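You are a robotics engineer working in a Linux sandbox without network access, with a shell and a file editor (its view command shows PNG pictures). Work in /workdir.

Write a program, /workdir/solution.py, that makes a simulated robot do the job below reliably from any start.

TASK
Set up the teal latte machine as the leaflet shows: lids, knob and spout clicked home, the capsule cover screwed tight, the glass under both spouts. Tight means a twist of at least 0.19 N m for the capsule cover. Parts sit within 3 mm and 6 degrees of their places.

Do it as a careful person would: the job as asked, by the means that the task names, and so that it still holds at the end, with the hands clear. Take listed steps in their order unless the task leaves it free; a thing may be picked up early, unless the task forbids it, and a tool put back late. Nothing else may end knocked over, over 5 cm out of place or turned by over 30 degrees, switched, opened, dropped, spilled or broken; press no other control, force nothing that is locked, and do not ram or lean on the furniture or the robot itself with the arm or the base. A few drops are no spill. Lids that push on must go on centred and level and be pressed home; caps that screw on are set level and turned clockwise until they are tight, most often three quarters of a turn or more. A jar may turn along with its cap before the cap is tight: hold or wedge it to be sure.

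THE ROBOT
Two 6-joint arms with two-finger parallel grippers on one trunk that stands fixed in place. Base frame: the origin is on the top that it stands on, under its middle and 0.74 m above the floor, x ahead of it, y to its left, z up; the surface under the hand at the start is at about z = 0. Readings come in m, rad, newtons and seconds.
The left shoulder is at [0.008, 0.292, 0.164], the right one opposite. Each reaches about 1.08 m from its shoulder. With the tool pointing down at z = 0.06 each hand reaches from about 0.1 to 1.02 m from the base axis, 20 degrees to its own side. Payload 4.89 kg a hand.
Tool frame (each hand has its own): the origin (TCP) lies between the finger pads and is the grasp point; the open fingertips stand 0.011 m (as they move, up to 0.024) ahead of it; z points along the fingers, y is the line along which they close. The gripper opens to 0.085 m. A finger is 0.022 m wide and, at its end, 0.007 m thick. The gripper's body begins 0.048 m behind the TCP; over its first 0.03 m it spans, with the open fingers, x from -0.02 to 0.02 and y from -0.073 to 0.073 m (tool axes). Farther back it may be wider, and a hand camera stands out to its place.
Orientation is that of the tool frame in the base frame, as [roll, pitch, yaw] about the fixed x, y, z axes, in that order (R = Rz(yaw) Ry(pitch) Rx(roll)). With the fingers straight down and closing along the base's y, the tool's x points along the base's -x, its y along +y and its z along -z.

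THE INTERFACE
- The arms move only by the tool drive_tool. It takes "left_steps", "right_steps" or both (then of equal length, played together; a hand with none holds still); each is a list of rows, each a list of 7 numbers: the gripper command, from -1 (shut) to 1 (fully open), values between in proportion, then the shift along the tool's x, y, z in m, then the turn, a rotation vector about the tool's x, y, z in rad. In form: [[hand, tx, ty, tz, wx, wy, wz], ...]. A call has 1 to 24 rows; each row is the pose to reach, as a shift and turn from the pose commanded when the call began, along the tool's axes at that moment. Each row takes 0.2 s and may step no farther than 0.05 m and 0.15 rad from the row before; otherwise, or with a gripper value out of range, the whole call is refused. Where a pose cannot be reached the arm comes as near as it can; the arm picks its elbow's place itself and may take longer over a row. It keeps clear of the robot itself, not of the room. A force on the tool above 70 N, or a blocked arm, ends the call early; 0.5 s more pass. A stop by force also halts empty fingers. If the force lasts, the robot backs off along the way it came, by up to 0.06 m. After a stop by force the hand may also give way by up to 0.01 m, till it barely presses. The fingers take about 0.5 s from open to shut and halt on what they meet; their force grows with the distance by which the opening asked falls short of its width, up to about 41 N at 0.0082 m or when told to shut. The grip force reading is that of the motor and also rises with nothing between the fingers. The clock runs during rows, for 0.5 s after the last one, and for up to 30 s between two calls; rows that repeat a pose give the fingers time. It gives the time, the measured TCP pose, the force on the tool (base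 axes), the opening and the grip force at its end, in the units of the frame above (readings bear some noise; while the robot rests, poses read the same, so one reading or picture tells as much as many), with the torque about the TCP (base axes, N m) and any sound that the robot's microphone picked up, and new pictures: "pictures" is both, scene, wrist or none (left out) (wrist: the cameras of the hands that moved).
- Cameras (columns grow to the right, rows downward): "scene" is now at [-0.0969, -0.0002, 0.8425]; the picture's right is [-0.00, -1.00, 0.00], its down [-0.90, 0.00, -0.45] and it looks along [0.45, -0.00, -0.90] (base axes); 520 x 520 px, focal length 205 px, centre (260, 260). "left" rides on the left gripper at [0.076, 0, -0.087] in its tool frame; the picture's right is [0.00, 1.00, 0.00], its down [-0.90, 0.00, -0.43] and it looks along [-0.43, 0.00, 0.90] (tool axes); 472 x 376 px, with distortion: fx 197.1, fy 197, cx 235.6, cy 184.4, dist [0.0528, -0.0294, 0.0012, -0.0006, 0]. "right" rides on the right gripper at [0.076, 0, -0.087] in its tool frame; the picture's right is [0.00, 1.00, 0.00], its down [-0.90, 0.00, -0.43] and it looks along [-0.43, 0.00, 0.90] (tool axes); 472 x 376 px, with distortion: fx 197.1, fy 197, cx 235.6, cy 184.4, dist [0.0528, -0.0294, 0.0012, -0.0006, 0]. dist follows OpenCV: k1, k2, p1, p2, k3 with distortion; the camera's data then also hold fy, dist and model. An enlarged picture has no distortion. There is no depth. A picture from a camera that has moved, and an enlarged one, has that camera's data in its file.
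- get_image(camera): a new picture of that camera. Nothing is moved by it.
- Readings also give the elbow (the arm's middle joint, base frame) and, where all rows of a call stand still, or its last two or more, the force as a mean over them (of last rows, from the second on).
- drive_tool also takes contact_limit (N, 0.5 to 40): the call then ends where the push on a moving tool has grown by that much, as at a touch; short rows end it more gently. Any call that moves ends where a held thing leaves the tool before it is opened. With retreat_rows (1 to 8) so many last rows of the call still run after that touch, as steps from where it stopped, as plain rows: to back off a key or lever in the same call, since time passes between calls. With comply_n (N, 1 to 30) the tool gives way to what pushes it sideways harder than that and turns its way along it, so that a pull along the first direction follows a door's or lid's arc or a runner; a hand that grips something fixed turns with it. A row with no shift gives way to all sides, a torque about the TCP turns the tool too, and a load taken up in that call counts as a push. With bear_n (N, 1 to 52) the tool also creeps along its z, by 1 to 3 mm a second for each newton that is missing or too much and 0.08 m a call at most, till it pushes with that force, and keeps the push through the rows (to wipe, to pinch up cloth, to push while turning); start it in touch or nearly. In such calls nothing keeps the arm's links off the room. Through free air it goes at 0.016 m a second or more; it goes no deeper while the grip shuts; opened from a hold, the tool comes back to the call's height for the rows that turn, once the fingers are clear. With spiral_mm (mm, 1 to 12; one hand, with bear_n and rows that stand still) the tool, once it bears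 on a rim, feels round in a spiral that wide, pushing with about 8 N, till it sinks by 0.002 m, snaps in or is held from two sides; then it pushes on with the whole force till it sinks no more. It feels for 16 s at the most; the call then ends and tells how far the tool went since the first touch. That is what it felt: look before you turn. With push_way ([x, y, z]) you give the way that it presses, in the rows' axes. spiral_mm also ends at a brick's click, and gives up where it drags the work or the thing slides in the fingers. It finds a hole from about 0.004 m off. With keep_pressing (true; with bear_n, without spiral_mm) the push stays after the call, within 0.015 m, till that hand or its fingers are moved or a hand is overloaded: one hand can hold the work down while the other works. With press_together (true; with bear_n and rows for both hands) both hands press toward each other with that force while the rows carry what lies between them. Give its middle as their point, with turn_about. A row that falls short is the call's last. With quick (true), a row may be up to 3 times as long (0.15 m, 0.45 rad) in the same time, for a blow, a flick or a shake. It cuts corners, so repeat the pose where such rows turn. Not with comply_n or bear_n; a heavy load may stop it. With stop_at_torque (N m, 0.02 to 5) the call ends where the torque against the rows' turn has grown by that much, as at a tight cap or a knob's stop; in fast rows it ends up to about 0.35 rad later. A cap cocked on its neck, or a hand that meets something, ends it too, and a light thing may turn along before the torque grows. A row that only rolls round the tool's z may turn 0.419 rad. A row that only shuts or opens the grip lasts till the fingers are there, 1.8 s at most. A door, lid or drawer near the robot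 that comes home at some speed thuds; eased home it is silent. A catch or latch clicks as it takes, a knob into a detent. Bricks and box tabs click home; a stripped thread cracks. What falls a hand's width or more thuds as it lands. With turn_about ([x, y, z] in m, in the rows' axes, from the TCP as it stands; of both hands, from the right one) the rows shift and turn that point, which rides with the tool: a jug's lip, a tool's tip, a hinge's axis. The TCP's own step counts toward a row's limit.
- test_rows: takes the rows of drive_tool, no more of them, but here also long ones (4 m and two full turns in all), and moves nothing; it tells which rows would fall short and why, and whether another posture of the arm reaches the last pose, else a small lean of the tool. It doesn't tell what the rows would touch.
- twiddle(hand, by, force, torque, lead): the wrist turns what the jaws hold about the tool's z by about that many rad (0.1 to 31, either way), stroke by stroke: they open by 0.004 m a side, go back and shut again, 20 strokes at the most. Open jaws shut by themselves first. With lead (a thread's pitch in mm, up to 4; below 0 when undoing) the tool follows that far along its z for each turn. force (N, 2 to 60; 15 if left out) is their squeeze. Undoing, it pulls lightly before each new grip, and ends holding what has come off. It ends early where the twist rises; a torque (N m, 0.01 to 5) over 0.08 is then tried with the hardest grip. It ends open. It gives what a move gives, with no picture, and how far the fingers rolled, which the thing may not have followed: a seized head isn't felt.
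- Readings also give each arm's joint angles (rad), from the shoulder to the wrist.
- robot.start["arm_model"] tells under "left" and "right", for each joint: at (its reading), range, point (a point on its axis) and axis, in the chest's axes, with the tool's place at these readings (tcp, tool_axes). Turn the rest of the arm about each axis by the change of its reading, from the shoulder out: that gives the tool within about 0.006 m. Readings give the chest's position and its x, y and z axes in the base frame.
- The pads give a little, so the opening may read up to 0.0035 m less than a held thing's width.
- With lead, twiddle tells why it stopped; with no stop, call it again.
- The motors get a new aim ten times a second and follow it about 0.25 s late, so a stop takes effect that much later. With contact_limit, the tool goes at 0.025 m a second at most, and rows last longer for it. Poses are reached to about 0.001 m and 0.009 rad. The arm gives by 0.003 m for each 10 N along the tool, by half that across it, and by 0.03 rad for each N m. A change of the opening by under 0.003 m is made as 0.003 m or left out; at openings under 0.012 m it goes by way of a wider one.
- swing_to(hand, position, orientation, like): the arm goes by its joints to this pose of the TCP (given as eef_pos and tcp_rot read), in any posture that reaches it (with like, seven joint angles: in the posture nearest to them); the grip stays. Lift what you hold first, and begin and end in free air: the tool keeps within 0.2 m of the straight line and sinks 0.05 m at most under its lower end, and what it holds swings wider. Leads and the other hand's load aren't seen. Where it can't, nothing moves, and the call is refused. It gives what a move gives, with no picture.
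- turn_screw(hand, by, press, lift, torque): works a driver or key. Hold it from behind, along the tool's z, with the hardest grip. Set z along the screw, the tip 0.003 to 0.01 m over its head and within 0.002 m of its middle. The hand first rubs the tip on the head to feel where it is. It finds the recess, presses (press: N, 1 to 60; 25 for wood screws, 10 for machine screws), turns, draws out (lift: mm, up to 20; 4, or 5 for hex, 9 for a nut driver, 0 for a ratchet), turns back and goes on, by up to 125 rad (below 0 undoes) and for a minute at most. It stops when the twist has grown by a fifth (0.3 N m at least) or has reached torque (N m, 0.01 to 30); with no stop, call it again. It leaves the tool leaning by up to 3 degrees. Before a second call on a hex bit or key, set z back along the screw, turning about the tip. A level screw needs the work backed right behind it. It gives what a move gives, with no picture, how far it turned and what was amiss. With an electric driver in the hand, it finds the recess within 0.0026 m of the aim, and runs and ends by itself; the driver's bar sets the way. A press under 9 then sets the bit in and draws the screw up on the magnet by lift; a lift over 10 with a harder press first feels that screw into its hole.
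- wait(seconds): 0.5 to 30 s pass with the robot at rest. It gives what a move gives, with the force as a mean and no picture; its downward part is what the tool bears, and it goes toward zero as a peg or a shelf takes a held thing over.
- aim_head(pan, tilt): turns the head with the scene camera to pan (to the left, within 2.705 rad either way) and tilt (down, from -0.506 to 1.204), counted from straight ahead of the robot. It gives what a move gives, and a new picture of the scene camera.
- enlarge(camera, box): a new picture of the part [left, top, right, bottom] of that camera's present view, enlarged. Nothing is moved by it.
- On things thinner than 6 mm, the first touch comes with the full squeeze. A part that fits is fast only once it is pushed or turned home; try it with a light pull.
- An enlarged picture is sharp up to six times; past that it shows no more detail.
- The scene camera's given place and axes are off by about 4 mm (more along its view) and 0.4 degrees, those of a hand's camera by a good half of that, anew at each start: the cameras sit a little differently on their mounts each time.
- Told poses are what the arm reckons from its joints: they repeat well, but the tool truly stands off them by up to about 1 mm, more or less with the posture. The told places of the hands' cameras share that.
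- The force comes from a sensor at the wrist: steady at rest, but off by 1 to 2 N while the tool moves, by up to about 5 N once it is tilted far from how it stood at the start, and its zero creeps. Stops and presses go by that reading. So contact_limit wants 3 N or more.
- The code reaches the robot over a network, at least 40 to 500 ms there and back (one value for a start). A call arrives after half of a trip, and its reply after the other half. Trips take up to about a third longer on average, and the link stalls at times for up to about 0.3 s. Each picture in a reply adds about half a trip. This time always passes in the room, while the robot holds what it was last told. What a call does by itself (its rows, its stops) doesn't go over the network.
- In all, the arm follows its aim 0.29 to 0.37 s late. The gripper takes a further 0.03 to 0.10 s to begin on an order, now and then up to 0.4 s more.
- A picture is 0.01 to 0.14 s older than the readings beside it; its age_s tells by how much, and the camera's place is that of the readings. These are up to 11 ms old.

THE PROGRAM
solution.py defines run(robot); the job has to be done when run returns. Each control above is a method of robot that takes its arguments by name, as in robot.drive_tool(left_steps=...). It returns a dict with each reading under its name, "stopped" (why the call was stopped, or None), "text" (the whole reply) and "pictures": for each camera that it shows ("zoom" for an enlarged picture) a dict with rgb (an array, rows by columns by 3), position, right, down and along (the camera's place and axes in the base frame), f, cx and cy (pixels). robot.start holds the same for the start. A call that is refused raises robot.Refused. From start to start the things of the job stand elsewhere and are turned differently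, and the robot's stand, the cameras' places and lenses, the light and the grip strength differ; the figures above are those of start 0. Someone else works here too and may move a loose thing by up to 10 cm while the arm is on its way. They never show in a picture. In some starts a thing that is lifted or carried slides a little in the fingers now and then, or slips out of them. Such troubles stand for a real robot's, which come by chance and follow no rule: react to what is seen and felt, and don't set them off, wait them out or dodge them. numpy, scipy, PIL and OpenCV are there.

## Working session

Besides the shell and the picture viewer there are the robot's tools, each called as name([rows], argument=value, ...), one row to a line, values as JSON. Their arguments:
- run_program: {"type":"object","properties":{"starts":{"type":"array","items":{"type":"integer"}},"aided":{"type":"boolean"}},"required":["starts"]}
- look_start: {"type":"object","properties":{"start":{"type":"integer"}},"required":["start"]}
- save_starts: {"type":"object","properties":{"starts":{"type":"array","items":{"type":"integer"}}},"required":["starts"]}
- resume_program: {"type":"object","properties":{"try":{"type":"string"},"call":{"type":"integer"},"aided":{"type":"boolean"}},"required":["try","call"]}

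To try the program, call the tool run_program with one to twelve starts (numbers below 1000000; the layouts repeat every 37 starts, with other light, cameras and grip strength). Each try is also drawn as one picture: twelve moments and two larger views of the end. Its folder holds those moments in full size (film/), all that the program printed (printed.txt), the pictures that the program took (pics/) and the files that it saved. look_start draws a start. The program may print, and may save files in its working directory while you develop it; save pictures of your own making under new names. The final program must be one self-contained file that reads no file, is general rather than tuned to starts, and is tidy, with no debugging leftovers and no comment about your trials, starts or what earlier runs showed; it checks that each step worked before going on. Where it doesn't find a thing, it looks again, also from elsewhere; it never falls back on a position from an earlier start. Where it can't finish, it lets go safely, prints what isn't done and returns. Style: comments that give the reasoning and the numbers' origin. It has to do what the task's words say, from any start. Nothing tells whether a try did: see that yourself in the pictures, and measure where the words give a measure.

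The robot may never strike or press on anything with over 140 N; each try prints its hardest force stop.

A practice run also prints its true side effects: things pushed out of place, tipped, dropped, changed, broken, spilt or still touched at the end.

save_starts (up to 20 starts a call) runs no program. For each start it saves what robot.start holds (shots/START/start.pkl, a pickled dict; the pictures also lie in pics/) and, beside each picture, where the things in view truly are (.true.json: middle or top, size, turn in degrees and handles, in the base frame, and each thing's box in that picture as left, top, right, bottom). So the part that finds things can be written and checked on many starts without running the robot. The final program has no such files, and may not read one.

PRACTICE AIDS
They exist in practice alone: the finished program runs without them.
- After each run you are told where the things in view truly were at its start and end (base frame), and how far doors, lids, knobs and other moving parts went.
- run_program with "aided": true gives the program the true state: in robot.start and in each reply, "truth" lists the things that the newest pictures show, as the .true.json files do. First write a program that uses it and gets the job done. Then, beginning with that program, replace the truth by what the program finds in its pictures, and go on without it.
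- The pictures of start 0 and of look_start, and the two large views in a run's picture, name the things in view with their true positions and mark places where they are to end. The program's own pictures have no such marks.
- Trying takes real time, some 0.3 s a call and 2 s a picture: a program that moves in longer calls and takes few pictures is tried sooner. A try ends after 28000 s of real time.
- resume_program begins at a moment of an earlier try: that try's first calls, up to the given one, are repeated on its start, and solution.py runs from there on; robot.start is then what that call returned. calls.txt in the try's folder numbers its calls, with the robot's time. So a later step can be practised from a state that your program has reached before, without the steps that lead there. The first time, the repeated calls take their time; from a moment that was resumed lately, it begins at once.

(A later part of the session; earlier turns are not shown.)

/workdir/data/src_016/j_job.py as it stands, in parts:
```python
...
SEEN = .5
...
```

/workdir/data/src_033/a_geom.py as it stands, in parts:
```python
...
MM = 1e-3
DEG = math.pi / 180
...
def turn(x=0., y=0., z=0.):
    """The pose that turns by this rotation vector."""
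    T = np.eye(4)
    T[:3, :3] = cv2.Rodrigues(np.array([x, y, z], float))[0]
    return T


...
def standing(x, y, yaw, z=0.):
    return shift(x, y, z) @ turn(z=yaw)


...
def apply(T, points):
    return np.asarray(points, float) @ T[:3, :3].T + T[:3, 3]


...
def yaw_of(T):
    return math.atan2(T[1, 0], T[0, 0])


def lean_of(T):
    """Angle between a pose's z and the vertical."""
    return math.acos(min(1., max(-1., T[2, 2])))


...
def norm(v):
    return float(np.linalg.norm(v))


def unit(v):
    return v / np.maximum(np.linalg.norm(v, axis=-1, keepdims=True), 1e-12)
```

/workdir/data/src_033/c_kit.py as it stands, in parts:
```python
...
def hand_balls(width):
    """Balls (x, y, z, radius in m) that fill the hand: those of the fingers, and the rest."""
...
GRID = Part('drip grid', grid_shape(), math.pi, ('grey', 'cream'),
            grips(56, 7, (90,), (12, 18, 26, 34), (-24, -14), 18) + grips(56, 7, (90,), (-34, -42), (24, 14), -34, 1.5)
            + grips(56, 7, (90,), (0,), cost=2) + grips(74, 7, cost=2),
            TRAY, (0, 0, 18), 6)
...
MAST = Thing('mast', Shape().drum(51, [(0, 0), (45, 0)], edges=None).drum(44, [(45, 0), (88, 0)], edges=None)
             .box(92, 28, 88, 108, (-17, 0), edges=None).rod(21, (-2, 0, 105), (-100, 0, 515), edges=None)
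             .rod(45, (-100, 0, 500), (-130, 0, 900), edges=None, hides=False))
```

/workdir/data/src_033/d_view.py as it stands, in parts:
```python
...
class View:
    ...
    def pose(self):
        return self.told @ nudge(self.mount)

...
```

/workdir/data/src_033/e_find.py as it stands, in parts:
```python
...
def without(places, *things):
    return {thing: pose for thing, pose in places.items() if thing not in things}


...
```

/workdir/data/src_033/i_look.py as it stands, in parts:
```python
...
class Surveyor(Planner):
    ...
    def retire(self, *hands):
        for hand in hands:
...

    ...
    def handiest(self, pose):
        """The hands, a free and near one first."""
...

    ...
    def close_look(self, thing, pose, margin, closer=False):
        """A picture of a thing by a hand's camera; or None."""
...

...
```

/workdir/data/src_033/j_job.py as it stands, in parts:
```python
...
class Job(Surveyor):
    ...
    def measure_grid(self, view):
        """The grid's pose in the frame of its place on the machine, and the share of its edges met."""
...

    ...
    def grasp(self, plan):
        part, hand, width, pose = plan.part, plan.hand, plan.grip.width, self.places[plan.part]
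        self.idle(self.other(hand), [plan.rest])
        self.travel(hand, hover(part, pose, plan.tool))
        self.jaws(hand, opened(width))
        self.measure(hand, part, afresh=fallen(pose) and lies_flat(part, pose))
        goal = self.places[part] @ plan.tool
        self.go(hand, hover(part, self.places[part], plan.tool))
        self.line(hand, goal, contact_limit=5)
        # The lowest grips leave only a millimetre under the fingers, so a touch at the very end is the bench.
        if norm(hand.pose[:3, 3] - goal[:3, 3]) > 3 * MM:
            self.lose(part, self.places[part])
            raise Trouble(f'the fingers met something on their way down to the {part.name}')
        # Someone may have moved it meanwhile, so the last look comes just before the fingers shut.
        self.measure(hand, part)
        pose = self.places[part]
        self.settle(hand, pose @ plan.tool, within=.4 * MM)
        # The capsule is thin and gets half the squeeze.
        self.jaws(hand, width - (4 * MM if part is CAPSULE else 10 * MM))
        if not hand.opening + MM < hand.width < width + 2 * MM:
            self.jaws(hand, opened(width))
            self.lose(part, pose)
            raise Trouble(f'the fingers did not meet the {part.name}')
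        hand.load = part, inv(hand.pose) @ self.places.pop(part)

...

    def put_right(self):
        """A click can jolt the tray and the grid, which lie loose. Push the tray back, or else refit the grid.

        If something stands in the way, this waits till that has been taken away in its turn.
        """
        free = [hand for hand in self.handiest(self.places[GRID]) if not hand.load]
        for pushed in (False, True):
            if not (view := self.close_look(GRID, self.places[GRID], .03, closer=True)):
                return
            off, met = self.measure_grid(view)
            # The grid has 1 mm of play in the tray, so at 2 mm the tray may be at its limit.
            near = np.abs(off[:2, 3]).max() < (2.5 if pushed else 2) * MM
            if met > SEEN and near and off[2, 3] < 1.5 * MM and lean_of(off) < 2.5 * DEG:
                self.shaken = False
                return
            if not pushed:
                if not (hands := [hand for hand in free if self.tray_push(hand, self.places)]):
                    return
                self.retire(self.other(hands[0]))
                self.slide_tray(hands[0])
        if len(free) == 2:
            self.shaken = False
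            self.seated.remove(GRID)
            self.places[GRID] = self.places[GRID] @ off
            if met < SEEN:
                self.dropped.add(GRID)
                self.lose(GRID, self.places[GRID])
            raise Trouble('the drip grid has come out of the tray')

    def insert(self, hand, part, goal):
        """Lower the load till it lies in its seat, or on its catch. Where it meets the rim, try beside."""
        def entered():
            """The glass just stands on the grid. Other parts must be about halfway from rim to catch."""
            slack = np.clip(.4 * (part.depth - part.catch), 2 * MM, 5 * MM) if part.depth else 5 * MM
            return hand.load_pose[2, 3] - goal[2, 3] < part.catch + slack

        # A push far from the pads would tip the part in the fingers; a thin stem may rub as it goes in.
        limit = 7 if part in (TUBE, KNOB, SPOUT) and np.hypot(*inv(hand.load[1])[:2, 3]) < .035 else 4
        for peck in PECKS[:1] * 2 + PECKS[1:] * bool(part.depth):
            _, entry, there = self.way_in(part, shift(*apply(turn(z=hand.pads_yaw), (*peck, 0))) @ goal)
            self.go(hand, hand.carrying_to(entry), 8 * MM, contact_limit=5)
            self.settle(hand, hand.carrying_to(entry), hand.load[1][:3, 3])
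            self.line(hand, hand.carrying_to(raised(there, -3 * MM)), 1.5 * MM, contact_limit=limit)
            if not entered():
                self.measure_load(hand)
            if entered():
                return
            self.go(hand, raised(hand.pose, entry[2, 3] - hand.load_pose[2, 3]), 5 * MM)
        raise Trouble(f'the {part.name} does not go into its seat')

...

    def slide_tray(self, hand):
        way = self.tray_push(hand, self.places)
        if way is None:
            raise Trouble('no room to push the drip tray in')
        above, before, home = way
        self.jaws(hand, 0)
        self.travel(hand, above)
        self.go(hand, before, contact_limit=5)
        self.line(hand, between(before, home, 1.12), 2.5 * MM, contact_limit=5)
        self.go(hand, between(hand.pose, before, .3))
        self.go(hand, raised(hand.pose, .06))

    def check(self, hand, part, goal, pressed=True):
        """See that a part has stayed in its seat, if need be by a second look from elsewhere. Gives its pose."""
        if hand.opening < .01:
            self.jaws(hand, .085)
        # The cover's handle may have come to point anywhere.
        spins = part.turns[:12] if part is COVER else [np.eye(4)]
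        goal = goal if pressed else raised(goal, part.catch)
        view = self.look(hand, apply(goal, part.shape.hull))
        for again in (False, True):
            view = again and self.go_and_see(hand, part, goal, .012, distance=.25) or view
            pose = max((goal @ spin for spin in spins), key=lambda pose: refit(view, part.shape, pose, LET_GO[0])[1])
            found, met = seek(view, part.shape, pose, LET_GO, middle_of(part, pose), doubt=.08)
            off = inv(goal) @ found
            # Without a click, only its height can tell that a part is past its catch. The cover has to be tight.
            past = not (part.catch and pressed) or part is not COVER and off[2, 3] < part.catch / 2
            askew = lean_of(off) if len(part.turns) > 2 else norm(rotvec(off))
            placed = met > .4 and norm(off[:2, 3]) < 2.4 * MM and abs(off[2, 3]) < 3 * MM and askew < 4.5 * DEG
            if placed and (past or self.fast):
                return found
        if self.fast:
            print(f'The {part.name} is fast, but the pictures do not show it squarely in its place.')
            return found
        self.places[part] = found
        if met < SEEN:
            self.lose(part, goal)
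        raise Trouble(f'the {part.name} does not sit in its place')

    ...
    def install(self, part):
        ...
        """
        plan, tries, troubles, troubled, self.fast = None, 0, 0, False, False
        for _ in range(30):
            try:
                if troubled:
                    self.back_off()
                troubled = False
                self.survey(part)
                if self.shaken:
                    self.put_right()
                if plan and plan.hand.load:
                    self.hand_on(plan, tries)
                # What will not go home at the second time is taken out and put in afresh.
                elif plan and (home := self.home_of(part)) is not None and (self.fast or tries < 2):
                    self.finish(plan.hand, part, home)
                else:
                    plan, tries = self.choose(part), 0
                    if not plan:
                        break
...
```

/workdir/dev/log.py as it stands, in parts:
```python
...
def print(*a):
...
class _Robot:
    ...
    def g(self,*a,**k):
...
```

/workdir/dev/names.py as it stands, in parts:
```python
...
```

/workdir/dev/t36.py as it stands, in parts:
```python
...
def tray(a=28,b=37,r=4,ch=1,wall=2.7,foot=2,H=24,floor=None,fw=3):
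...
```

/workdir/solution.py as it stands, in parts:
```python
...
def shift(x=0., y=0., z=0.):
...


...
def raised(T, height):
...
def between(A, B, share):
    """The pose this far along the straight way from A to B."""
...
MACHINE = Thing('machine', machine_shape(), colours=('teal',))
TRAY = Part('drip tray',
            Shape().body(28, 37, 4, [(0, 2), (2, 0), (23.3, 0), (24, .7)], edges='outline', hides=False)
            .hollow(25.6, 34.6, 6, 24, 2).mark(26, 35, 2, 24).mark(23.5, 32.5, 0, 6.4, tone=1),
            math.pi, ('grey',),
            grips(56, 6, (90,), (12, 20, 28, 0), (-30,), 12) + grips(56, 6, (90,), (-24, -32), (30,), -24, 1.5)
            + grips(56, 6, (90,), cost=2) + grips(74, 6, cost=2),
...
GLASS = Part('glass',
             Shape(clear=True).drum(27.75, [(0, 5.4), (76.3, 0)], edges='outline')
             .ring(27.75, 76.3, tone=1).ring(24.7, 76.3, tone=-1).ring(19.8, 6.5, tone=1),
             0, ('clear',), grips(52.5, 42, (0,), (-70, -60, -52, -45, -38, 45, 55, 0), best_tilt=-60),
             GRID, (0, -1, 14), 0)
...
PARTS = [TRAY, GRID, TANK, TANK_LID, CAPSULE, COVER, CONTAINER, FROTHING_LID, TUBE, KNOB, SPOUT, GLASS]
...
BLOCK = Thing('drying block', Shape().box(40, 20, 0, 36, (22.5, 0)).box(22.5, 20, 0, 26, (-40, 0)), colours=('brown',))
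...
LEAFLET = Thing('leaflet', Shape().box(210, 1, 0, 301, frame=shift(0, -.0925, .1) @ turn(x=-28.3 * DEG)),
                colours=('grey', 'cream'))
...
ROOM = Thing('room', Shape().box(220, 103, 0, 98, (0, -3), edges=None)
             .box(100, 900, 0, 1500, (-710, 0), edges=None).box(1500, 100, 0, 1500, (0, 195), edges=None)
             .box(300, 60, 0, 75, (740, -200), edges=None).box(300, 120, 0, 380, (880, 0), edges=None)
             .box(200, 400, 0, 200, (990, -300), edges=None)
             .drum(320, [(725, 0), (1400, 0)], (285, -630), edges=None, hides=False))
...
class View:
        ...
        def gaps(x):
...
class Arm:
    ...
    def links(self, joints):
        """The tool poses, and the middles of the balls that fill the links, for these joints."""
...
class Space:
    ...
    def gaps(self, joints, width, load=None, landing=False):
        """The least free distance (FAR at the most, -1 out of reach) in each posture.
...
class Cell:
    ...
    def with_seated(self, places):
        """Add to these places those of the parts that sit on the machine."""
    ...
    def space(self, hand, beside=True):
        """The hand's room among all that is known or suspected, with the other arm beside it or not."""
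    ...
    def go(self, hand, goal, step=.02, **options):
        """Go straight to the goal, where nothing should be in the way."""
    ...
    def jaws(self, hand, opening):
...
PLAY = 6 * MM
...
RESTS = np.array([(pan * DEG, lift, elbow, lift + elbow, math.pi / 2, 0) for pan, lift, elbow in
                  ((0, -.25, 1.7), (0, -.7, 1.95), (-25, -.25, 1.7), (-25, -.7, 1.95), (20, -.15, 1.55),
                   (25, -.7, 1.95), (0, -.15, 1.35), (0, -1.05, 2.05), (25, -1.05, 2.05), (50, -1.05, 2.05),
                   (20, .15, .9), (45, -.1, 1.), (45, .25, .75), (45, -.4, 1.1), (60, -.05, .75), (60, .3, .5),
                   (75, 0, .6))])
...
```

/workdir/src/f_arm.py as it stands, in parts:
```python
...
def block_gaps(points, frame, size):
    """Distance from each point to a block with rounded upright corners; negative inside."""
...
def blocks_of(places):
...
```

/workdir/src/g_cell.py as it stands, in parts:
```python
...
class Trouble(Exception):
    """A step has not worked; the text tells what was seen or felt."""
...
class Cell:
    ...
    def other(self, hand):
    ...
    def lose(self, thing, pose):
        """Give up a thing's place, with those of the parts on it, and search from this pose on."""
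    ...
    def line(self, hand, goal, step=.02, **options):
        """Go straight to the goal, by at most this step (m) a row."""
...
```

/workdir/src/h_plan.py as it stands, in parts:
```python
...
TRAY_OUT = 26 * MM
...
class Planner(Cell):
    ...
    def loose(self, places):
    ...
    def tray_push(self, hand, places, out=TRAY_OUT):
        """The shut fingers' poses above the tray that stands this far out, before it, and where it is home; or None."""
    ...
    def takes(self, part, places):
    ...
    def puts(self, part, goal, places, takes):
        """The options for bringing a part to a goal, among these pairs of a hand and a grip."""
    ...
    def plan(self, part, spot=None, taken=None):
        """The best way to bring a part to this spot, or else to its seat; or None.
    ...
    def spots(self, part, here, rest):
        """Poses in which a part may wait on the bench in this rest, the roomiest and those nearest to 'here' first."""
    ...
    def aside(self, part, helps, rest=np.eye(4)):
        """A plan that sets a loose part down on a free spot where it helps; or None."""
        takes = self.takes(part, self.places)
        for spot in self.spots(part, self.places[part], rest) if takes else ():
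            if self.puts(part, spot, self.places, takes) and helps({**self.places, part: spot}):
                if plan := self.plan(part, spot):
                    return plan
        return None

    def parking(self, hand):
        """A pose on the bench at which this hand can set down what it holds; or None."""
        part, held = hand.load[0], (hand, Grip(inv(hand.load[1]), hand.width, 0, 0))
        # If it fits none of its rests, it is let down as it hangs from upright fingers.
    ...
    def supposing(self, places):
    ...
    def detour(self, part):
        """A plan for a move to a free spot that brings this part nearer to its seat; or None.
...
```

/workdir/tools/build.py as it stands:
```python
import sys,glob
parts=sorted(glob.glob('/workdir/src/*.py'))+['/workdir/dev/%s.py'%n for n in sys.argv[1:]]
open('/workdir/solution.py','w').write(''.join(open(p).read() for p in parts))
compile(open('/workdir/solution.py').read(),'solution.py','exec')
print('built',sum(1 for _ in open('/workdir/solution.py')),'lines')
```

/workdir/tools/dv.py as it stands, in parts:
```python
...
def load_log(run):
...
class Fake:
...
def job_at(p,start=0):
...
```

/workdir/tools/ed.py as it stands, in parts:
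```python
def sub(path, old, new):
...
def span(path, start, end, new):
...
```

```bash
cd /workdir && python3 tools/build.py && cat > dev/w7.py <<'EOF'
import sys; sys.path.insert(0,'tools')
from dv import *
D=pickle.load(open('runs/034_start314/mast.pkl','rb'))
B=blocks_of({MAST:np.eye(4)}); rows=[]
for side,w,poses,text in D:
    m=re.search(r"\(row (\d+): the arm would meet the robot's body; short by ([\d.]+)",text)
    if not m: print('other',text[:150]); continue
    k=int(m[1])-1; short=float(m[2]); way=unit(poses[0,:3,3]-poses[1,:3,3])
    f,b=hand_balls(round(float(w),3)); P=poses[max(k-1,0)]
    G=np.array([block_gaps(apply(P,b[:,:3]),*blk)-b[:,3] for blk in B[:4]])
    Gf=np.array([block_gaps(apply(P,f[:,:3]),*blk)-f[:,3] for blk in B[:4]])
    i,jb=np.unravel_index(G.argmin(),G.shape)
    rows.append((G.min()*1e3,k,short,i,G.min(1)*1e3,Gf.min(1)*1e3,b[jb]*1e3,apply(P,b[jb,:3])*1e3,w))
rows.sort(key=lambda r:-r[0])
print(len(rows),np.percentile([r[0] for r in rows],[0,10,25,50,75,90,100]))
for r in rows[:45]: print(f"{r[0]:5.1f} k{r[1]} s{r[2]} blk{r[3]}",r[4].round(),r[5].round(),r[6].round(),r[7].round(),r[8])
for i in range(4):
    v=[r[0] for r in rows if r[3]==i]
    if v: print(i,len(v),np.percentile(v,[0,10,25,50,75,90,100]))
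EOF
python3 dev/w7.py
```

```text
built 2606 lines
other left hand would fall short: row 1, 2, 3, 4, 5, 6, 7, 8, 9, 10, 11, 12, 13, 14, 15, 16, 17, 18, 19, 20, 21, 22, 23, 24 (row 1: the arm would meet the o
other left hand would fall short: row 1, 2, 3, 4, 5, 6, 7, 8, 9, 10, 11, 12, 13, 14, 15, 16, 17, 18, 19, 20, 21, 22, 23, 24 (row 1: joint 6 at its end (1 is
other every row is in reach
other every row is in reach
other every row is in reach
other every row is in reach
other every row is in reach
other every row is in reach
other every row is in reach
other left hand would fall short: row 1, 2, 3, 4, 5, 6, 7, 8, 9, 10, 11, 12, 13, 14, 15, 16, 17, 18, 19, 20, 21, 22, 23, 24 (row 1: joint 6 at its end (1 is
other right hand would fall short: row 1, 2, 3, 4, 18, 19, 20, 21, 22, 23, 24 (row 1: the arm would meet the other arm; short by 0.009 m and 0.017 rad; no c
other every row is in reach
other every row is in reach
other every row is in reach
other every row is in reach
other every row is in reach
other every row is in reach
other every row is in reach
other every row is in reach
other every row is in reach
other every row is in reach
other every row is in reach
other every row is in reach
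other every row is in reach
other every row is in reach
other every row is in reach
other every row is in reach
other left hand would fall short: row 1, 2, 3, 4, 5, 6, 7, 8, 9, 10, 11, 12, 13, 14, 15, 16, 17, 18, 19, 20, 21, 22, 23, 24 (row 1: joint 6 at its end (1 is
other every row is in reach
other left hand would fall short: row 1, 2, 3, 4, 5, 6, 7, 8, 9, 10, 11, 12, 13, 14, 15, 16, 17, 18, 19, 20, 21, 22, 23, 24 (row 1: the arm would meet the o
other every row is in reach
other every row is in reach
other every row is in reach
other every row is in reach
other every row is in reach
other every row is in reach
other right hand would fall short: row 1, 2, 3, 4, 5, 6, 7, 8, 9, 10, 11, 12, 13, 14, 15, 16, 17, 18, 19, 20, 21, 22, 23, 24 (row 1: joint 6 at its end (1 i
other left hand would fall short: row 1, 2, 3, 4, 5, 6, 7, 8, 9, 10, 11, 12, 13, 14, 15, 16, 17, 18, 19, 20, 21, 22, 23, 24 (row 1: joint 6 at its end (1 is
other every row is in reach
other every row is in reach
other every row is in reach
other every row is in reach
other every row is in reach
other every row is in reach
other left hand would fall short: row 1, 2, 3, 4, 5, 6, 7, 8, 9, 10, 11, 12, 13, 14, 15, 16, 17, 18, 19, 20, 21, 22, 23, 24 (row 1: joint 6 at its end (1 is
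other every row is in reach
other every row is in reach
other every row is in reach
other every row is in reach
other left hand would fall short: row 1, 2, 3, 4, 5, 6, 7, 8, 9, 10, 11, 12, 13, 14, 15, 16, 17, 18, 19, 20, 21, 22, 23, 24 (row 1: joint 6 at its end (1 is
other every row is in reach
other every row is in reach
other every row is in reach
other every row is in reach
other every row is in reach
other every row is in reach
other every row is in reach
other every row is in reach
other every row is in reach
other every row is in reach
other every row is in reach
other every row is in reach
other every row is in reach
other right hand would fall short: row 1, 2, 3, 4, 5, 6, 7, 8, 9, 10, 11, 12, 13, 14, 15, 16, 17, 18, 19, 20, 21, 22, 23, 24 (row 1: joint 6 at its end (1 i
other every row is in reach
other every row is in reach
other every row is in reach
other every row is in reach
other every row is in reach
other every row is in reach
other every row is in reach
other every row is in reach
other every row is in reach
other every row is in reach
other every row is in reach
other every row is in reach
other every row is in reach
other every row is in reach
other every row is in reach
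other every row is in reach
other every row is in reach
other every row is in reach
other every row is in reach
other every row is in reach
other left hand would fall short: row 1, 2, 3, 4, 5, 6, 7, 8, 9, 10, 11, 12, 13, 14, 15, 16, 17, 18, 19, 20, 21, 22, 23, 24 (row 1: the arm would meet the o
other every row is in reach
other every row is in reach
other left hand would fall short: row 1, 2, 3, 4, 5, 6, 7, 8, 9, 10, 11, 12, 13, 14, 15, 16, 17, 18, 19, 20, 21, 22, 23, 24 (row 1: the arm would meet the o
other every row is in reach
other every row is in reach
other every row is in reach
other every row is in reach
other every row is in reach
other left hand would fall short: row 1, 2, 3, 4, 5, 6, 7, 8, 9, 10, 11, 12, 13, 14, 15, 16, 17, 18, 19, 20, 21, 22, 23, 24 (row 1: joint 6 at its end (1 is
other every row is in reach
other every row is in reach
other every row is in reach
other every row is in reach
other every row is in reach
other every row is in reach
other every row is in reach
other every row is in reach
other every row is in reach
other every row is in reach
other right hand would fall short: row 1, 2, 3, 4, 5, 6, 7, 8, 9, 10, 11, 12, 13, 14, 15, 16, 17, 18, 19, 20, 21, 22, 23, 24 (row 1: joint 6 at its end (1 i
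other every row is in reach
other every row is in reach
other left hand would fall short: row 1, 2, 3, 4, 5, 6, 7, 8, 9, 10, 11, 12, 13, 14, 15, 16, 17, 18, 19, 20, 21, 22, 23, 24 (row 1: joint 6 at its end (1 is
other left hand would fall short: row 1, 2, 3, 4, 5, 6, 7, 8, 9, 10, 11, 12, 13, 14, 15, 16, 17, 18, 19, 20, 21, 22, 23, 24 (row 1: joint 6 at its end (1 is
other every row is in reach
other every row is in reach
other every row is in reach
other left hand would fall short: row 1, 2, 3, 4, 5, 6, 7, 8, 9, 10, 11, 12, 13, 14, 15, 16, 17, 18, 19, 20, 21, 22, 23, 24 (row 1: joint 6 at its end (1 is
other every row is in reach
other every row is in reach
other every row is in reach
other every row is in reach
other every row is in reach
other every row is in reach
other every row is in reach
other every row is in reach
other left hand would fall short: row 1, 2, 3, 4, 5, 6, 7, 8, 9, 10, 11, 12, 13, 14, 15, 16, 17, 18, 19, 20, 21, 22, 23, 24 (row 1: joint 6 at its end (1 is
other every row is in reach
other every row is in reach
other every row is in reach
other every row is in reach
other left hand would fall short: row 1, 2, 3, 4, 5, 6, 7, 8, 9, 10, 11, 12, 13, 14, 15, 16, 17, 18, 19, 20, 21, 22, 23, 24 (row 1: joint 6 at its end (1 is
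other right hand would fall short: row 1, 2, 3, 4, 5, 6, 7, 8, 9, 10, 11, 12, 13, 14, 15, 16, 17, 18, 19, 20, 21, 22, 23, 24 (row 1: the arm would meet the 
other every row is in reach
other every row is in reach
other left hand would fall short: row 1, 2, 3, 4, 5, 6, 7, 8, 9, 10, 11, 12, 13, 14, 15, 16, 17, 18, 19, 20, 21, 22, 23, 24 (row 1: joint 6 at its end (1 is
other every row is in reach
other right hand would fall short: row 1, 2, 3, 4, 5, 6, 7, 8, 9, 10, 11, 12, 13, 14, 15, 16, 17, 18, 19, 20, 21, 22, 23, 24 (row 1: joint 6 at its end (1 i
other every row is in reach
other right hand would fall short: row 1, 2, 3, 4, 5, 6, 7, 8, 9, 10, 11, 12, 13, 14, 15, 16, 17, 18, 19, 20, 21, 22, 23, 24 (row 1: joint 6 at its end (1 i
other right hand would fall short: row 1, 2, 3, 4, 5, 6, 7, 8, 9, 10, 11, 12, 13, 14, 15, 16, 17, 18, 19, 20, 21, 22, 23, 24 (row 1: joint 6 at its end (1 i
other every row is in reach
other right hand would fall short: row 1, 2, 3, 4, 5, 6, 7, 8, 9, 10, 11, 12, 13, 14, 15, 16, 17, 18, 19, 20, 21, 22, 23, 24 (row 1: joint 6 at its end (1 i
other left hand would fall short: row 1, 2, 3, 4, 5, 6, 7, 8, 9, 10, 11, 12, 13, 14, 15, 16, 17, 18, 19, 20, 21, 22, 23, 24 (row 1: the arm would meet the o
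other every row is in reach
other every row is in reach
other every row is in reach
other right hand would fall short: row 1, 2, 3, 4, 5, 6, 7, 8, 9, 10, 11, 12, 13, 14, 15, 16, 17, 18, 19, 20, 21, 22, 23, 24 (row 1: joint 6 at its end (1 i
other every row is in reach
other every row is in reach
other every row is in reach
other every row is in reach
other every row is in reach
other every row is in reach
other every row is in reach
other every row is in reach
other every row is in reach
other every row is in reach
other every row is in reach
other every row is in reach
other every row is in reach
other every row is in reach
63 [-11.68  -9.8   -6.62   0.03  19.01  29.47  29.99]
 30.0 k0 s0.101 blk1 [43. 30. 37. 49.] [62. 63. 58. 95.] [ -7. -61. -59.   8.] [ 30. -75.  96.] 0.068
 29.9 k0 s0.087 blk3 [77. 72. 67. 30.] [144. 147. 151. 173.] [   0.    0. -200.   40.] [  4. -84. 228.] 0.0
 29.8 k0 s0.068 blk1 [41. 30. 41. 47.] [51. 54. 63. 85.] [ -7.  61. -59.   8.] [ 14. -77. 104.] 0.068
 29.8 k0 s0.048 blk1 [49. 30. 42. 52.] [43. 48. 61. 78.] [  7. -54. -31.   8.] [ 21. -78.  96.] 0.056
 29.7 k0 s0.138 blk3 [72. 47. 55. 30.] [69. 61. 52. 84.] [ 82.   0. -99.  21.] [ 13. -59. 213.] 0.0
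 29.7 k0 s0.069 blk3 [94. 80. 65. 30.] [ 92.  93. 100. 116.] [ 82.   0. -99.  21.] [ 15. -62. 187.] 0.056
 29.5 k0 s0.098 blk1 [36. 29. 38. 51.] [50. 55. 62. 91.] [  7. -61. -59.   8.] [22. 78. 96.] 0.068
 29.5 k0 s0.133 blk1 [34. 29. 42. 50.] [ 51.  58.  81. 100.] [  7.  59. -73.   8.] [-13.  78. 101.] 0.03
 29.4 k0 s0.091 blk2 [70. 35. 29. 35.] [51. 32. 29. 54.] [  7. -68. -41.   8.] [ 14.  60. 127.] 0.085
 29.4 k0 s0.069 blk2 [57. 32. 29. 31.] [58. 61. 68. 88.] [ -7. -57. -64.   8.] [ 11. -57. 131.] 0.0
 29.2 k0 s0.006 blk2 [51. 53. 29. 74.] [102. 109.  83. 145.] [  7.  64. -89.   8.] [112. -22. 106.] 0.085
 29.0 k0 s0.025 blk3 [70. 35. 32. 29.] [45. 35. 45. 60.] [ -7.  59. -73.   8.] [  0. -56. 168.] 0.03
 28.0 k2 s0.003 blk3 [55. 50. 31. 28.] [115. 121. 101. 155.] [   0.    0. -200.   40.] [ 47. -49. 218.] 0.03
 27.2 k2 s0.004 blk1 [44. 27. 39. 45.] [36. 43. 57. 77.] [ -7. -41. -27.   8.] [18. 77. 89.] 0.03
 25.9 k3 s0.003 blk2 [77. 59. 26. 77.] [ 93. 100. 117. 142.] [ 82.   0. -99.  21.] [ 95.  68. 122.] 0.085
 19.6 k6 s0.003 blk2 [48. 29. 20. 25.] [48. 55. 37. 91.] [  7. -54. -31.   8.] [90. 51. 90.] 0.056
 18.4 k8 s0.005 blk2 [35. 20. 18. 19.] [ 69.  76.  70. 118.] [-42.   0. -95.  18.] [ 91. -49. 133.] 0.056
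 18.3 k8 s0.004 blk1 [31. 18. 29. 47.] [ 9. 16. 37. 63.] [  7.  54. -31.   8.] [14. 69. 83.] 0.056
 16.1 k8 s0.005 blk1 [31. 16. 18. 34.] [21. 29. 47. 73.] [  7. -41. -27.   8.] [25. 63. 81.] 0.03
 14.8 k10 s0.004 blk1 [28. 15. 19. 32.] [27. 34. 37. 73.] [ -7. -50. -50.   8.] [ 25.  57. 102.] 0.03
 11.4 k13 s0.004 blk3 [56. 20. 14. 11.] [33. 31. 39. 57.] [  7.  57. -64.   8.] [ 20. -26. 147.] 0.0
  8.4 k14 s0.005 blk2 [31. 13.  8. 32.] [22. 30. 43. 71.] [ -7. -50. -50.   8.] [ 54.  44. 104.] 0.03
  5.7 k14 s0.005 blk3 [75. 33. 18.  6.] [41.  6. 10. 24.] [  7. -62. -80.   8.] [ -7.  32. 186.] 0.056
  5.4 k14 s0.003 blk1 [21.  5. 19. 36.] [11. 19. 36. 67.] [  7.  60. -34.   8.] [24. 52. 76.] 0.068
  5.3 k17 s0.004 blk2 [26.  7.  5. 24.] [ 68.  75.  79. 115.] [ -7. -57. -64.   8.] [53. 37. 79.] 0.0
  5.2 k15 s0.005 blk1 [24.  5. 22. 37.] [ 1. 10. 36. 52.] [-12.  50. -33.   8.] [ -4. -57.  76.] 0.085
  3.9 k17 s0.004 blk1 [19.  4.  7. 21.] [ 1. 10. 27. 58.] [-12. -23. -19.   8.] [25. 50. 72.] 0.03
  3.4 k18 s0.005 blk3 [73. 30. 13.  3.] [40.  8. 15. 29.] [ -7.  62. -80.   8.] [  5.  21. 182.] 0.056
  2.3 k18 s0.003 blk3 [73. 30. 11.  2.] [39. -4.  8. 15.] [  7. -63. -84.   8.] [-23. -31. 182.] 0.068
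  2.0 k16 s0.003 blk1 [17.  2. 12. 20.] [17. 24. 45. 69.] [  7. -58. -56.   8.] [ 4. 52. 93.] 0.056
  0.6 k16 s0.004 blk3 [61. 47. 14.  1.] [74. 71. 37. 99.] [ 82.   0. -99.  21.] [ 28.  -4. 162.] 0.0
  0.0 k19 s0.004 blk1 [25.  0.  1.  5.] [11. 18. 35. 56.] [ -7. -26. -27.   8.] [ 19. -48.  89.] 0.0
 -0.4 k21 s0.004 blk2 [50. 41. -0. 49.] [108. 115.  93. 157.] [   0.    0. -140.   40.] [110.  40. 123.] 0.068
 -0.4 k20 s0.004 blk1 [36. -0. 10. 12.] [ 4.  9. 22. 42.] [ 12.  50. -33.   8.] [14. 50. 89.] 0.085
 -1.4 k17 s0.004 blk3 [65. 26. 26. -1.] [39. 23. 35. 43.] [ -42.    0. -112.   18.] [ -4. -30. 212.] 0.03
 -2.0 k22 s0.004 blk2 [28. 17. -2. 35.] [24. 33. 31. 81.] [ 12.  10. -49.   8.] [80. 31. 94.] 0.0
 -2.6 k20 s0.004 blk1 [33. -3. -0. 15.] [10. 13. 23. 47.] [  7.  60. -34.   8.] [24. 36. 93.] 0.068
 -3.8 k19 s0.003 blk3 [55. 34. -0. -4.] [52. 48. 12. 75.] [ 82.   0. -99.  21.] [ 11. -23. 180.] 0.03
 -3.9 k22 s0.004 blk2 [18. -1. -4. 32.] [ 2. 10. 29. 59.] [ -7.  66. -65.   8.] [ 51. -32. 102.] 0.085
 -5.1 k20 s0.003 blk3 [81. 62. 27. -5.] [71. 68. 33. 88.] [ 82.   0. -99.  21.] [  9.  25. 176.] 0.056
 -5.1 k19 s0.004 blk3 [71. 45. 36. -5.] [48. 44. 34. 70.] [ 82.   0. -99.  21.] [ 15.  -8. 189.] 0.085
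 -5.2 k20 s0.003 blk3 [65. 35.  2. -5.] [40. 37.  6. 62.] [ 82.   0. -99.  21.] [ -7.  34. 188.] 0.03
 -5.6 k21 s0.004 blk2 [39.  3. -6. 15.] [12. 10. 17. 41.] [ -7.  60. -34.   8.] [ 29. -30. 100.] 0.068
 -5.6 k20 s0.005 blk2 [36. 29. -6. 50.] [24. 35. 37. 90.] [ -7.  42. -45.   8.] [77. 24. 97.] 0.0
 -6.0 k19 s0.004 blk2 [27. 23. -6. 53.] [ 7. 18. 31. 78.] [  7.  42. -45.   8.] [77. 13. 98.] 0.0
1 17 [-7.48 -1.31  1.98 14.82 29.46 29.81 29.99]
2 18 [-10.06  -7.97  -5.93  -1.2   19.32  29.29  29.42]
3 28 [-11.68 -10.23  -7.4   -5.12   3.95  29.23  29.95]
```

```bash
cd /workdir && sed -n '516,660p' runs/033_start314/trace.txt | grep -v "review\|^        \|search" | cut -c1-250 | head -40; grep -n "^#.*== take\|Trouble" runs/0[12]*_start{18,55,92}/trace.txt 2>/dev/null | cut -c1-200 | head -30
```

```text
#211 t=591 == take drip grid [left cost 24.7 tilt 30 w 74 BENCH]
    #215 measure drip grid met 0.82 moved [ 0.27 -0.61  0.29] [-0.01 -0.02  0.24] vs truth [ 0.17 -0.8   0.29] 0.3
    #218 measure drip grid met 0.81 moved [-0.16  0.05  0.13] [-0.02  0.02  0.18] vs truth [ 0.01 -0.76  0.13] 0.5
    #221 measure_load drip grid met 0.80 moved [0.02 0.07 0.2 ] [-0.13  0.14 -0.01] vs truth [-0.16 -0.7   0.97] 0.7
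#229 t=644 == hand_on drip grid [left cost 24.7 tilt 30 w 74 BENCH] 
#229 t=644 == set_down left 
    #233 measure_load drip grid met 0.72 moved [-0.06  0.11  0.05] [ 0.12 -0.05 -0.16] vs truth [ 0.25 -0.56  0.39] 0.1
    #235 t=675 drive_tool left p=[260.6 191.6  25.6] F=[ 0.9 -0.7  0.1] M=[0.06 0.07 0.05] w=74.0 ff=37.2 stopped in row 8 (left hand): TOUCH
#247 t=679 == take drip grid [right cost 13.9 tilt 26 w 56]
    #252 measure drip grid met 0.89 moved [-0.55  0.42 -0.24] [ 0.06 -0.01  0.21] vs truth [-0.47 -0.2  -0.24] 0.3
    #255 measure drip grid met 0.85 moved [-0.77  0.15 -0.15] [ 0.06 -0.02  0.07] vs truth [-1.23 -0.05 -0.15] 0.4
    #260 measure_load drip grid met 0.82 moved [-0.05  0.01 -0.1 ] [-0.03 -0.13  0.02] vs truth [-1.4   0.8   0.48] -0.1
runs/024_start55/trace.txt:121:#56 t=119 == take drip tray [left cost 5.4 tilt -15 w 74 BENCH]
runs/024_start55/trace.txt:255:#98 t=186 == take drip tray [left cost 15.6 tilt -24 w 56]
runs/024_start55/trace.txt:395:#150 t=286 == take drip grid [left cost 18.0 tilt -45 w 74 BENCH]
runs/024_start55/trace.txt:525:#190 t=344 == take drip grid [left cost 9.7 tilt 26 w 56]
runs/024_start55/trace.txt:612:#241 t=413 == take water tank [right cost 3.6 tilt 0 w 54]
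runs/024_start55/trace.txt:658:>>> Trouble: the water tank has slipped out of the fingers.
runs/024_start55/trace.txt:689:#281 t=484 == take water tank [left cost 5.5 tilt 45 w 54]
runs/024_start55/trace.txt:836:#330 t=550 == take tank lid [right cost 7.1 tilt 0 w 12]
runs/024_start55/trace.txt:934:>>> Trouble: the tank lid does not go into its seat.
runs/024_start55/trace.txt:1035:>>> Trouble: the tank lid does not go into its seat.
runs/024_start55/trace.txt:1086:#989 t=1370 == take tank lid [left cost 6.6 tilt 15 w 12]
runs/024_start55/trace.txt:1189:>>> Trouble: the tank lid does not go into its seat.
runs/024_start55/trace.txt:1343:>>> Trouble: the tank lid does not go into its seat.
runs/024_start55/trace.txt:1420:#1655 t=2192 == take tank lid [right cost 8.4 tilt -15 w 12]
runs/024_start55/trace.txt:1519:>>> Trouble: the tank lid does not go into its seat.
runs/024_start55/trace.txt:1620:>>> Trouble: the tank lid does not go into its seat.
runs/024_start55/trace.txt:1689:#2301 t=2996 == take tank lid [left cost 8.7 tilt -15 w 43]
runs/024_start55/trace.txt:1790:>>> Trouble: the tank lid does not sit in its place.
runs/024_start55/trace.txt:1875:>>> Trouble: the tank lid does not sit in its place.
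runs/024_start55/trace.txt:1937:#2413 t=3171 == take tank lid [left cost 8.3 tilt -15 w 12]
runs/024_start55/trace.txt:2040:>>> Trouble: the tank lid does not go into its seat.
runs/024_start55/trace.txt:2192:>>> Trouble: the tank lid does not go into its seat.
runs/024_start55/trace.txt:2266:#3072 t=3985 == take tank lid [right cost 10.0 tilt 15 w 12]
runs/024_start55/trace.txt:2416:>>> Trouble: the tank lid does not go into its seat.
runs/024_start55/trace.txt:2567:>>> Trouble: the tank lid does not go into its seat.
runs/024_start55/trace.txt:2687:#3709 t=4775 == take tank lid [right cost 12.2 tilt 0 w 43]
runs/024_start55/trace.txt:2826:>>> Trouble: the tank lid has slipped out of the fingers.
runs/024_start55/trace.txt:2840:#4001 t=5132 == take tank lid [right cost 14.4 tilt 0 w 12]
runs/024_start55/trace.txt:2843:>>> Trouble: the tank lid does not show where it was.
runs/024_start55/trace.txt:2872:#4017 t=5155 == take tank lid [left cost 14.4 tilt -15 w 12]
```

```bash
cd /workdir && cat > dev/w8.py <<'EOF'
import sys; sys.path.insert(0,'tools')
from dv import *
L=load_log('033_start314')
p=[p for p in L if p['n']<=149][-1]; j=job_at(p)
for berth in (0,.002,.004,.006,.008):
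    for h in j.hands: h.berth=berth
    T=j.takes(GRID,j.places)
    print(berth,[(h.side[0],round(g.width*1e3),g.tilt,round(v[0],1)) for (h,g),v in T.items()])
EOF
python3 dev/w8.py
```

```text
0 [('l', 74, 30, np.float64(5.8)), ('l', 74, 30, np.float64(5.4)), ('l', 74, 45, np.float64(3.8))]
0.002 [('l', 74, 30, np.float64(5.8)), ('l', 74, 30, np.float64(5.4)), ('l', 74, 45, np.float64(3.8))]
0.004 [('l', 74, 30, np.float64(7.7)), ('l', 74, 30, np.float64(7.2)), ('l', 74, 45, np.float64(3.8))]
0.006 [('l', 74, 45, np.float64(3.8))]
0.008 [('l', 74, 45, np.float64(3.8))]
```

```bash
cd /workdir && cp data/src_033/f_arm.py data/src_033/g_cell.py src/ && python3 - <<'EOF'
import sys; sys.path.insert(0,'tools')
from ed import *
sub('src/h_plan.py','''        takes = self.takes(part, self.places)
        for spot in self.spots(part, self.places[part], rest) if takes else ():
            if self.puts(part, spot, self.places, takes) and helps({**self.places, part: spot}):
                if plan := self.plan(part, spot):
                    return plan
        return None
''','''        takes = self.takes(part, self.places)
        # The spot decides which grips can serve, so those that have failed before are tried last.
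        for failed in sorted({self.failures[pair] for pair in takes}):
            pairs = [pair for pair in takes if self.failures[pair] == failed]
            for spot in self.spots(part, self.places[part], rest):
                if self.puts(part, spot, self.places, pairs) and helps({**self.places, part: spot}):
                    if plan := self.plan(part, spot):
                        return plan
        return None
''')
EOF
cat > dev/w8.py <<'EOF'
import sys; sys.path.insert(0,'tools')
from dv import *
import time
L=load_log('033_start314')
p=[p for p in L if p['n']<=145][-1]; j=job_at(p)
for k in range(4):
    t=time.time(); pl=j.detour(GRID)
    print(pl.part.name,pl.hand.side,pl.grip.tilt,pl.grip.width,round(pl.cost,1),pl.spot[:2,3],round(yaw_of(pl.spot)/DEG),round(time.time()-t))
    j.failures.update([(pl.hand,pl.grip),(pl.hand,pl.part)])
EOF
timeout 550 python3 dev/w8.py
```

```text
drip grid left 30 0.074 14.7 [0.26 0.2 ] -86 28
drip grid left 30 0.074 15.4 [0.26 0.2 ] -86 27
drip grid left 30 0.074 19.2 [0.26 0.2 ] -86 25
drip grid left 30 0.074 20.0 [0.26 0.2 ] -41 15
```

```bash
cd /workdir && cat > dev/w8.py <<'EOF'
import sys; sys.path.insert(0,'tools')
from dv import *
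import time
L=load_log('033_start314')
p=[p for p in L if p['n']<=145][-1]; j=job_at(p)
T=j.takes(GRID,j.places); pair=[q for q in T if q[1].tilt==45][0]
for q in T:
    if q is not pair: j.failures[q]=10
for k,spot in enumerate(j.spots(GRID,j.places[GRID],np.eye(4))):
    pu=j.puts(GRID,spot,j.places,[pair])
    pl=pu and j.plan(GRID,spot)
    print(spot[:2,3],round(yaw_of(spot)/DEG),[round(v[0],1) for v in pu.values()],pl and (pl.grip.tilt,round(pl.cost,1)),flush=True)
    if k>10: break
EOF
timeout 550 python3 dev/w8.py
```

```text
[0.48 0.28] -86 [] {}
[0.48 0.28] 4 [] {}
[0.48 0.28] -41 [] {}
[0.48 0.28] -131 [] {}
[ 0.48 -0.42] -86 [] {}
[ 0.48 -0.42] 4 [] {}
[ 0.48 -0.42] -41 [] {}
[ 0.48 -0.42] -131 [] {}
[0.48 0.38] -86 [] {}
[0.48 0.38] 4 [] {}
[0.48 0.38] -41 [] {}
[0.48 0.38] -131 [] {}
```

```bash
cd /workdir && sed -i 's/if k>10: break/pass/' dev/w8.py && timeout 550 python3 dev/w8.py | grep -v '\[\] {}'
```

```text
[0.52 0.44] -86 [np.float64(1.6)] (45, np.float64(18.6))
[0.26 0.2 ] -41 [np.float64(2.7)] (45, np.float64(15.7))
[0.26 0.2 ] -131 [np.float64(3.3)] (45, np.float64(17.7))
```

```bash
cd /workdir && cat > dev/w8.py <<'EOF'
import sys; sys.path.insert(0,'tools')
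from dv import *
import time
L=load_log('033_start314')
p=[p for p in L if p['n']<=145][-1]; j=job_at(p)
T=j.takes(GRID,j.places); pair=[q for q in T if q[1].tilt==45][0]
for q in T:
    if q is not pair: j.failures[q]=1
for yaw in (-86,-41,-131):
    spot=standing(.26,.2,yaw*DEG)
    for rep in range(2):
        s=j.supposing({**j.places,GRID:spot})
        on=s.plan(GRID); pl=j.plan(GRID,spot)
        print(yaw,len(s.takes(GRID,s.places)),on and (on.hand.side,on.grip.tilt),pl and (pl.grip.tilt,round(pl.cost,1)),flush=True)
print({t.name:np.round(P[:2,3],2) for t,P in j.places.items()})
EOF
timeout 550 python3 dev/w8.py
```

```text
-86 22 ('left', 26) (30, np.float64(14.7))
-86 22 ('left', 26) (30, np.float64(16.5))
-41 23 ('left', 26) (45, np.float64(15.5))
-41 23 ('left', 26) (30, np.float64(15.2))
-131 28 ('left', 26) (30, np.float64(15.7))
-131 28 ('right', 26) (45, np.float64(16.0))
{'bench': array([0., 0.]), 'mast': array([0., 0.]), 'leaflet': array([ 0.52, -0.07]), 'machine': array([ 0.28, -0.02]), 'room': array([ 0.52, -0.07]), 'tank lid': array([0.13, 0.21]), 'frothing lid': array([ 0.31, -0.41]), 'drip grid': array([ 0.1 , -0.03]), 'water tank': array([0.33, 0.32]), 'capsule cover': array([ 0.07, -0.13]), 'glass': array([0.11, 0.11]), 'drying block': array([ 0.25, -0.26]), 'suction tube': array([ 0.23, -0.3 ]), 'milk spout': array([ 0.26, -0.26]), 'milk container': array([ 0.38, -0.29]), 'froth knob': array([ 0.23, -0.38]), 'capsule': array([ 0.12, -0.29]), 'drip tray': array([ 0.24, -0.02])}
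```

```bash
cd /workdir && python3 - <<'EOF'
import sys; sys.path.insert(0,'tools')
from ed import *
sub('src/j_job.py','''        self.line(hand, goal, contact_limit=5)
        # The lowest grips leave only a millimetre under the fingers, so a touch at the very end is the bench.
        if norm(hand.pose[:3, 3] - goal[:3, 3]) > 3 * MM:
            self.lose(part, self.places[part])
            raise Trouble(f'the fingers met something on their way down to the {part.name}')
''','''        reply = self.line(hand, goal, contact_limit=5)
        # The lowest grips leave only a millimetre under the fingers, so a touch at the very end is the bench.
        if norm(hand.pose[:3, 3] - goal[:3, 3]) > 3 * MM:
            # Where the robot won't come so near to itself, the same grip would only fail again.
            self.failures[hand, plan.grip] += 2 * ('out of reach' in reply['text'])
            self.lose(part, self.places[part])
            raise Trouble(f'the fingers did not get down to the {part.name}')
''')
span('src/j_job.py','    def put_right(self):','    def insert(self','''    def put_right(self):
        """A click can jolt the tray and the grid, which lie loose. Push the tray back, or else refit the grid."""
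        free = [hand for hand in self.handiest(self.places[GRID]) if not hand.load]
        for pushed in (False, True):
            if not (view := self.close_look(GRID, self.places[GRID], .03, closer=True)):
                return
            off, met = self.measure_grid(view)
            # The grid has 1 mm of play in the tray, so at 2 mm the tray may be at its limit.
            near = np.abs(off[:2, 3]).max() < (2.5 if pushed else 2) * MM
            if met > SEEN and near and off[2, 3] < 1.5 * MM and lean_of(off) < 2.5 * DEG:
                self.shaken = False
                return
            if pushed:
                break
            # A grid that rides on the tray's rim may lie some 4 mm farther in than the tray.
            out = np.clip(4 * MM - off[1, 3], 4 * MM, TRAY_OUT) if met > SEEN else TRAY_OUT
            if hands := [hand for hand in free if self.tray_push(hand, self.places, out)]:
                self.retire(self.other(hands[0]))
                self.slide_tray(hands[0], out)
            elif any(self.tray_push(hand, without(self.places, *self.loose(self.places)), out) for hand in self.hands):
                # What stands in the way, or fills the hand that is needed, will be gone in its turn.
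                return
            else:
                break
        if len(free) == 2:
            self.seated.remove(GRID)
            self.places[GRID] = self.places[GRID] @ off
            if met < SEEN:
                self.dropped.add(GRID)
                self.lose(GRID, self.places[GRID])
            raise Trouble('the drip grid has come out of the tray')

''')
sub('src/j_job.py','''    def slide_tray(self, hand):
        way = self.tray_push(hand, self.places)
''','''    def slide_tray(self, hand, out=TRAY_OUT):
        way = self.tray_push(hand, self.places, out)
''')
sub('src/j_job.py','''                if self.shaken:
                    self.put_right()
''','''                if self.shaken and GRID in self.seated:
                    self.put_right()
''')
EOF
grep -n "def span" -A12 tools/ed.py; sed -n '/def put_right/,/def insert/p' src/j_job.py | tail -8; sed -n '/def slide_tray/,/def check/p' src/j_job.py
```

```text
5:def span(path, start, end, new):
6-    s=open(path).read()
7-    assert s.count(start)==1, (path, start, s.count(start))
8-    a=s.index(start); b=s.index(end,a+len(start)) if end else len(s)
9-    open(path,'w').write(s[:a]+new+s[b:])
            self.seated.remove(GRID)
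            self.places[GRID] = self.places[GRID] @ off
            if met < SEEN:
                self.dropped.add(GRID)
                self.lose(GRID, self.places[GRID])
            raise Trouble('the drip grid has come out of the tray')

    def insert(self, hand, part, goal):
    def slide_tray(self, hand, out=TRAY_OUT):
        way = self.tray_push(hand, self.places, out)
        if way is None:
            raise Trouble('no room to push the drip tray in')
        above, before, home = way
        self.jaws(hand, 0)
        self.travel(hand, above)
        self.go(hand, before, contact_limit=5)
        self.line(hand, between(before, home, 1.12), 2.5 * MM, contact_limit=5)
        self.go(hand, between(hand.pose, before, .3))
        self.go(hand, raised(hand.pose, .06))

    def check(self, hand, part, goal, pressed=True):
```

```bash
cd /workdir && python3 - <<'EOF'
import sys; sys.path.insert(0,'tools')
from ed import *
sub('src/j_job.py','''        self.line(hand, between(before, home, 1.12), 2.5 * MM, contact_limit=5)
        self.go(hand, between(hand.pose, before, .3))
        self.go(hand, raised(hand.pose, .06))
''','''        self.line(hand, between(before, home, 1 + 4 * MM / (out + PLAY)), 2.5 * MM, contact_limit=5)
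        self.go(hand, before)
        self.go(hand, above)
''')
sub('src/j_job.py','''        if hand.opening < .01:
            self.jaws(hand, .085)
''','''        # Shut fingers hide much of it.
        if hand.opening < .01 and self.space(hand).gaps(hand.joints, .085)[0] > 3 * MM:
            self.jaws(hand, .085)
''')
sub('src/j_job.py','''        if len(free) == 2:
            self.seated.remove(GRID)
''','''        if len(free) == 2 and self.failures[GRID, TRAY] < 4:
            self.failures[GRID, TRAY] += 1
            self.seated.remove(GRID)
''')
EOF
python3 tools/build.py; awk 'length>120' solution.py; cat > dev/w6.py <<'EOF'
import sys; sys.path.insert(0,'tools')
from dv import *
for x,y,yaw in [(.284,-.02,-86),(.284,0,-94),(.284,.04,-90),(.3,0,-90),(.3,-.06,-94),(.3,.08,-86),(.33,0,-90),(.42,.1,-87)]:
    j=Job(Fake(0)); M=standing(x,y,yaw*DEG); Lf=standing(x+.24,y-.05,-90*DEG)
    j.places.update({MACHINE:M,LEAFLET:Lf,ROOM:Lf,BLOCK:shift(.25,-.26)})
    for h in j.hands: h.joints=RESTS[1].copy(); h.pose=h.links(h.joints)[0][0]; h.width=.085
    first=[int(bool(j.tray_push(h,j.places))) for h in j.hands]
    j.seated=PARTS[:-1]; j.with_seated(j.places); j.places[GLASS]=standing(.25,.25,0)
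    out=[[int(bool(j.tray_push(h,j.places,o))) for h in j.hands] for o in (.026,.017,.008)]
    print(x,y,yaw,first,out,flush=True)
EOF
timeout 550 python3 dev/w6.py
```

```text
built 2611 lines
0.284 -0.02 -86 [1, 1] [[1, 1], [1, 1], [1, 1]]
0.284 0 -94 [1, 1] [[1, 1], [1, 1], [1, 1]]
0.284 0.04 -90 [1, 1] [[1, 1], [1, 1], [1, 1]]
0.3 0 -90 [1, 1] [[1, 1], [1, 1], [1, 1]]
0.3 -0.06 -94 [1, 1] [[1, 1], [1, 1], [1, 1]]
0.3 0.08 -86 [1, 1] [[1, 1], [1, 1], [1, 1]]
0.33 0 -90 [1, 1] [[1, 1], [1, 1], [1, 1]]
0.42 0.1 -87 [1, 1] [[1, 1], [1, 1], [1, 1]]
```

```bash
cd /workdir && cat > dev/w9.py <<'EOF'
import sys; sys.path.insert(0,'tools')
from dv import *
seen={}
for f in sorted(glob.glob('runs/02[0-4]_start*/log.pkl')+glob.glob('runs/01[5-9]_start*/log.pkl')):
    s=int(re.search(r'start(\d+)',f)[1])
    if s%37<12 or s%37 in seen: continue
    try:
        L=pickle.load(open(f,'rb')); p=L[min(len(L)-1,3)]; t=p['truth']
        m=t['teal latte machine']; l=t['leaflet']
        seen[s%37]=1; print(s%37,m['centre'],m.get('yaw',m.get('turn')),l['centre'],flush=True)
    except Exception as e: pass
EOF
timeout 550 python3 dev/w9.py; grep -h "TRUTH MOVED teal\|TRUTH MOVED.*machine" runs/*/printed.txt | cut -c1-150
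```

```text
12 [0.364, 0.098, 0.092] -94.0 [0.579, 0.072, 0.233]
13 [0.395, -0.067, 0.092] -90.0 [0.624, -0.065, 0.233]
14 [0.404, 0.038, 0.092] -92.0 [0.622, 0.037, 0.233]
15 [0.351, 0.128, 0.092] -91.0 [0.574, 0.085, 0.233]
16 [0.395, 0.033, 0.092] -90.0 [0.624, 0.03, 0.233]
17 [0.385, 0.031, 0.092] -92.0 [0.62, 0.021, 0.233]
18 [0.284, -0.018, 0.092] -86.0 [0.524, -0.07, 0.233]
19 [0.409, -0.057, 0.092] -85.0 [0.632, -0.062, 0.233]
21 [0.329, -0.014, 0.092] -87.0 [0.574, -0.02, 0.233]
22 [0.364, 0.08, 0.092] -91.0 [0.574, 0.08, 0.233]
23 [0.374, 0.124, 0.092] -90.0 [0.574, 0.08, 0.233]
    #27 TRUTH MOVED teal latte machine [0.373, -0.061, 0.092] -> [0.421, -0.109, 0.092] tilt 0
#47 TRUTH MOVED teal latte machine [0.385, 0.027, 0.092] -> [0.338, 0.016, 0.092] tilt 0
#58 TRUTH MOVED teal latte machine [0.338, 0.016, 0.092] -> [0.337, 0.008, 0.092] tilt 0
#59 TRUTH MOVED teal latte machine [0.337, 0.008, 0.092] -> [0.358, -0.015, 0.092] tilt 0
#47 TRUTH MOVED teal latte machine [0.385, 0.031, 0.092] -> [0.355, 0.028, 0.092] tilt 0
```

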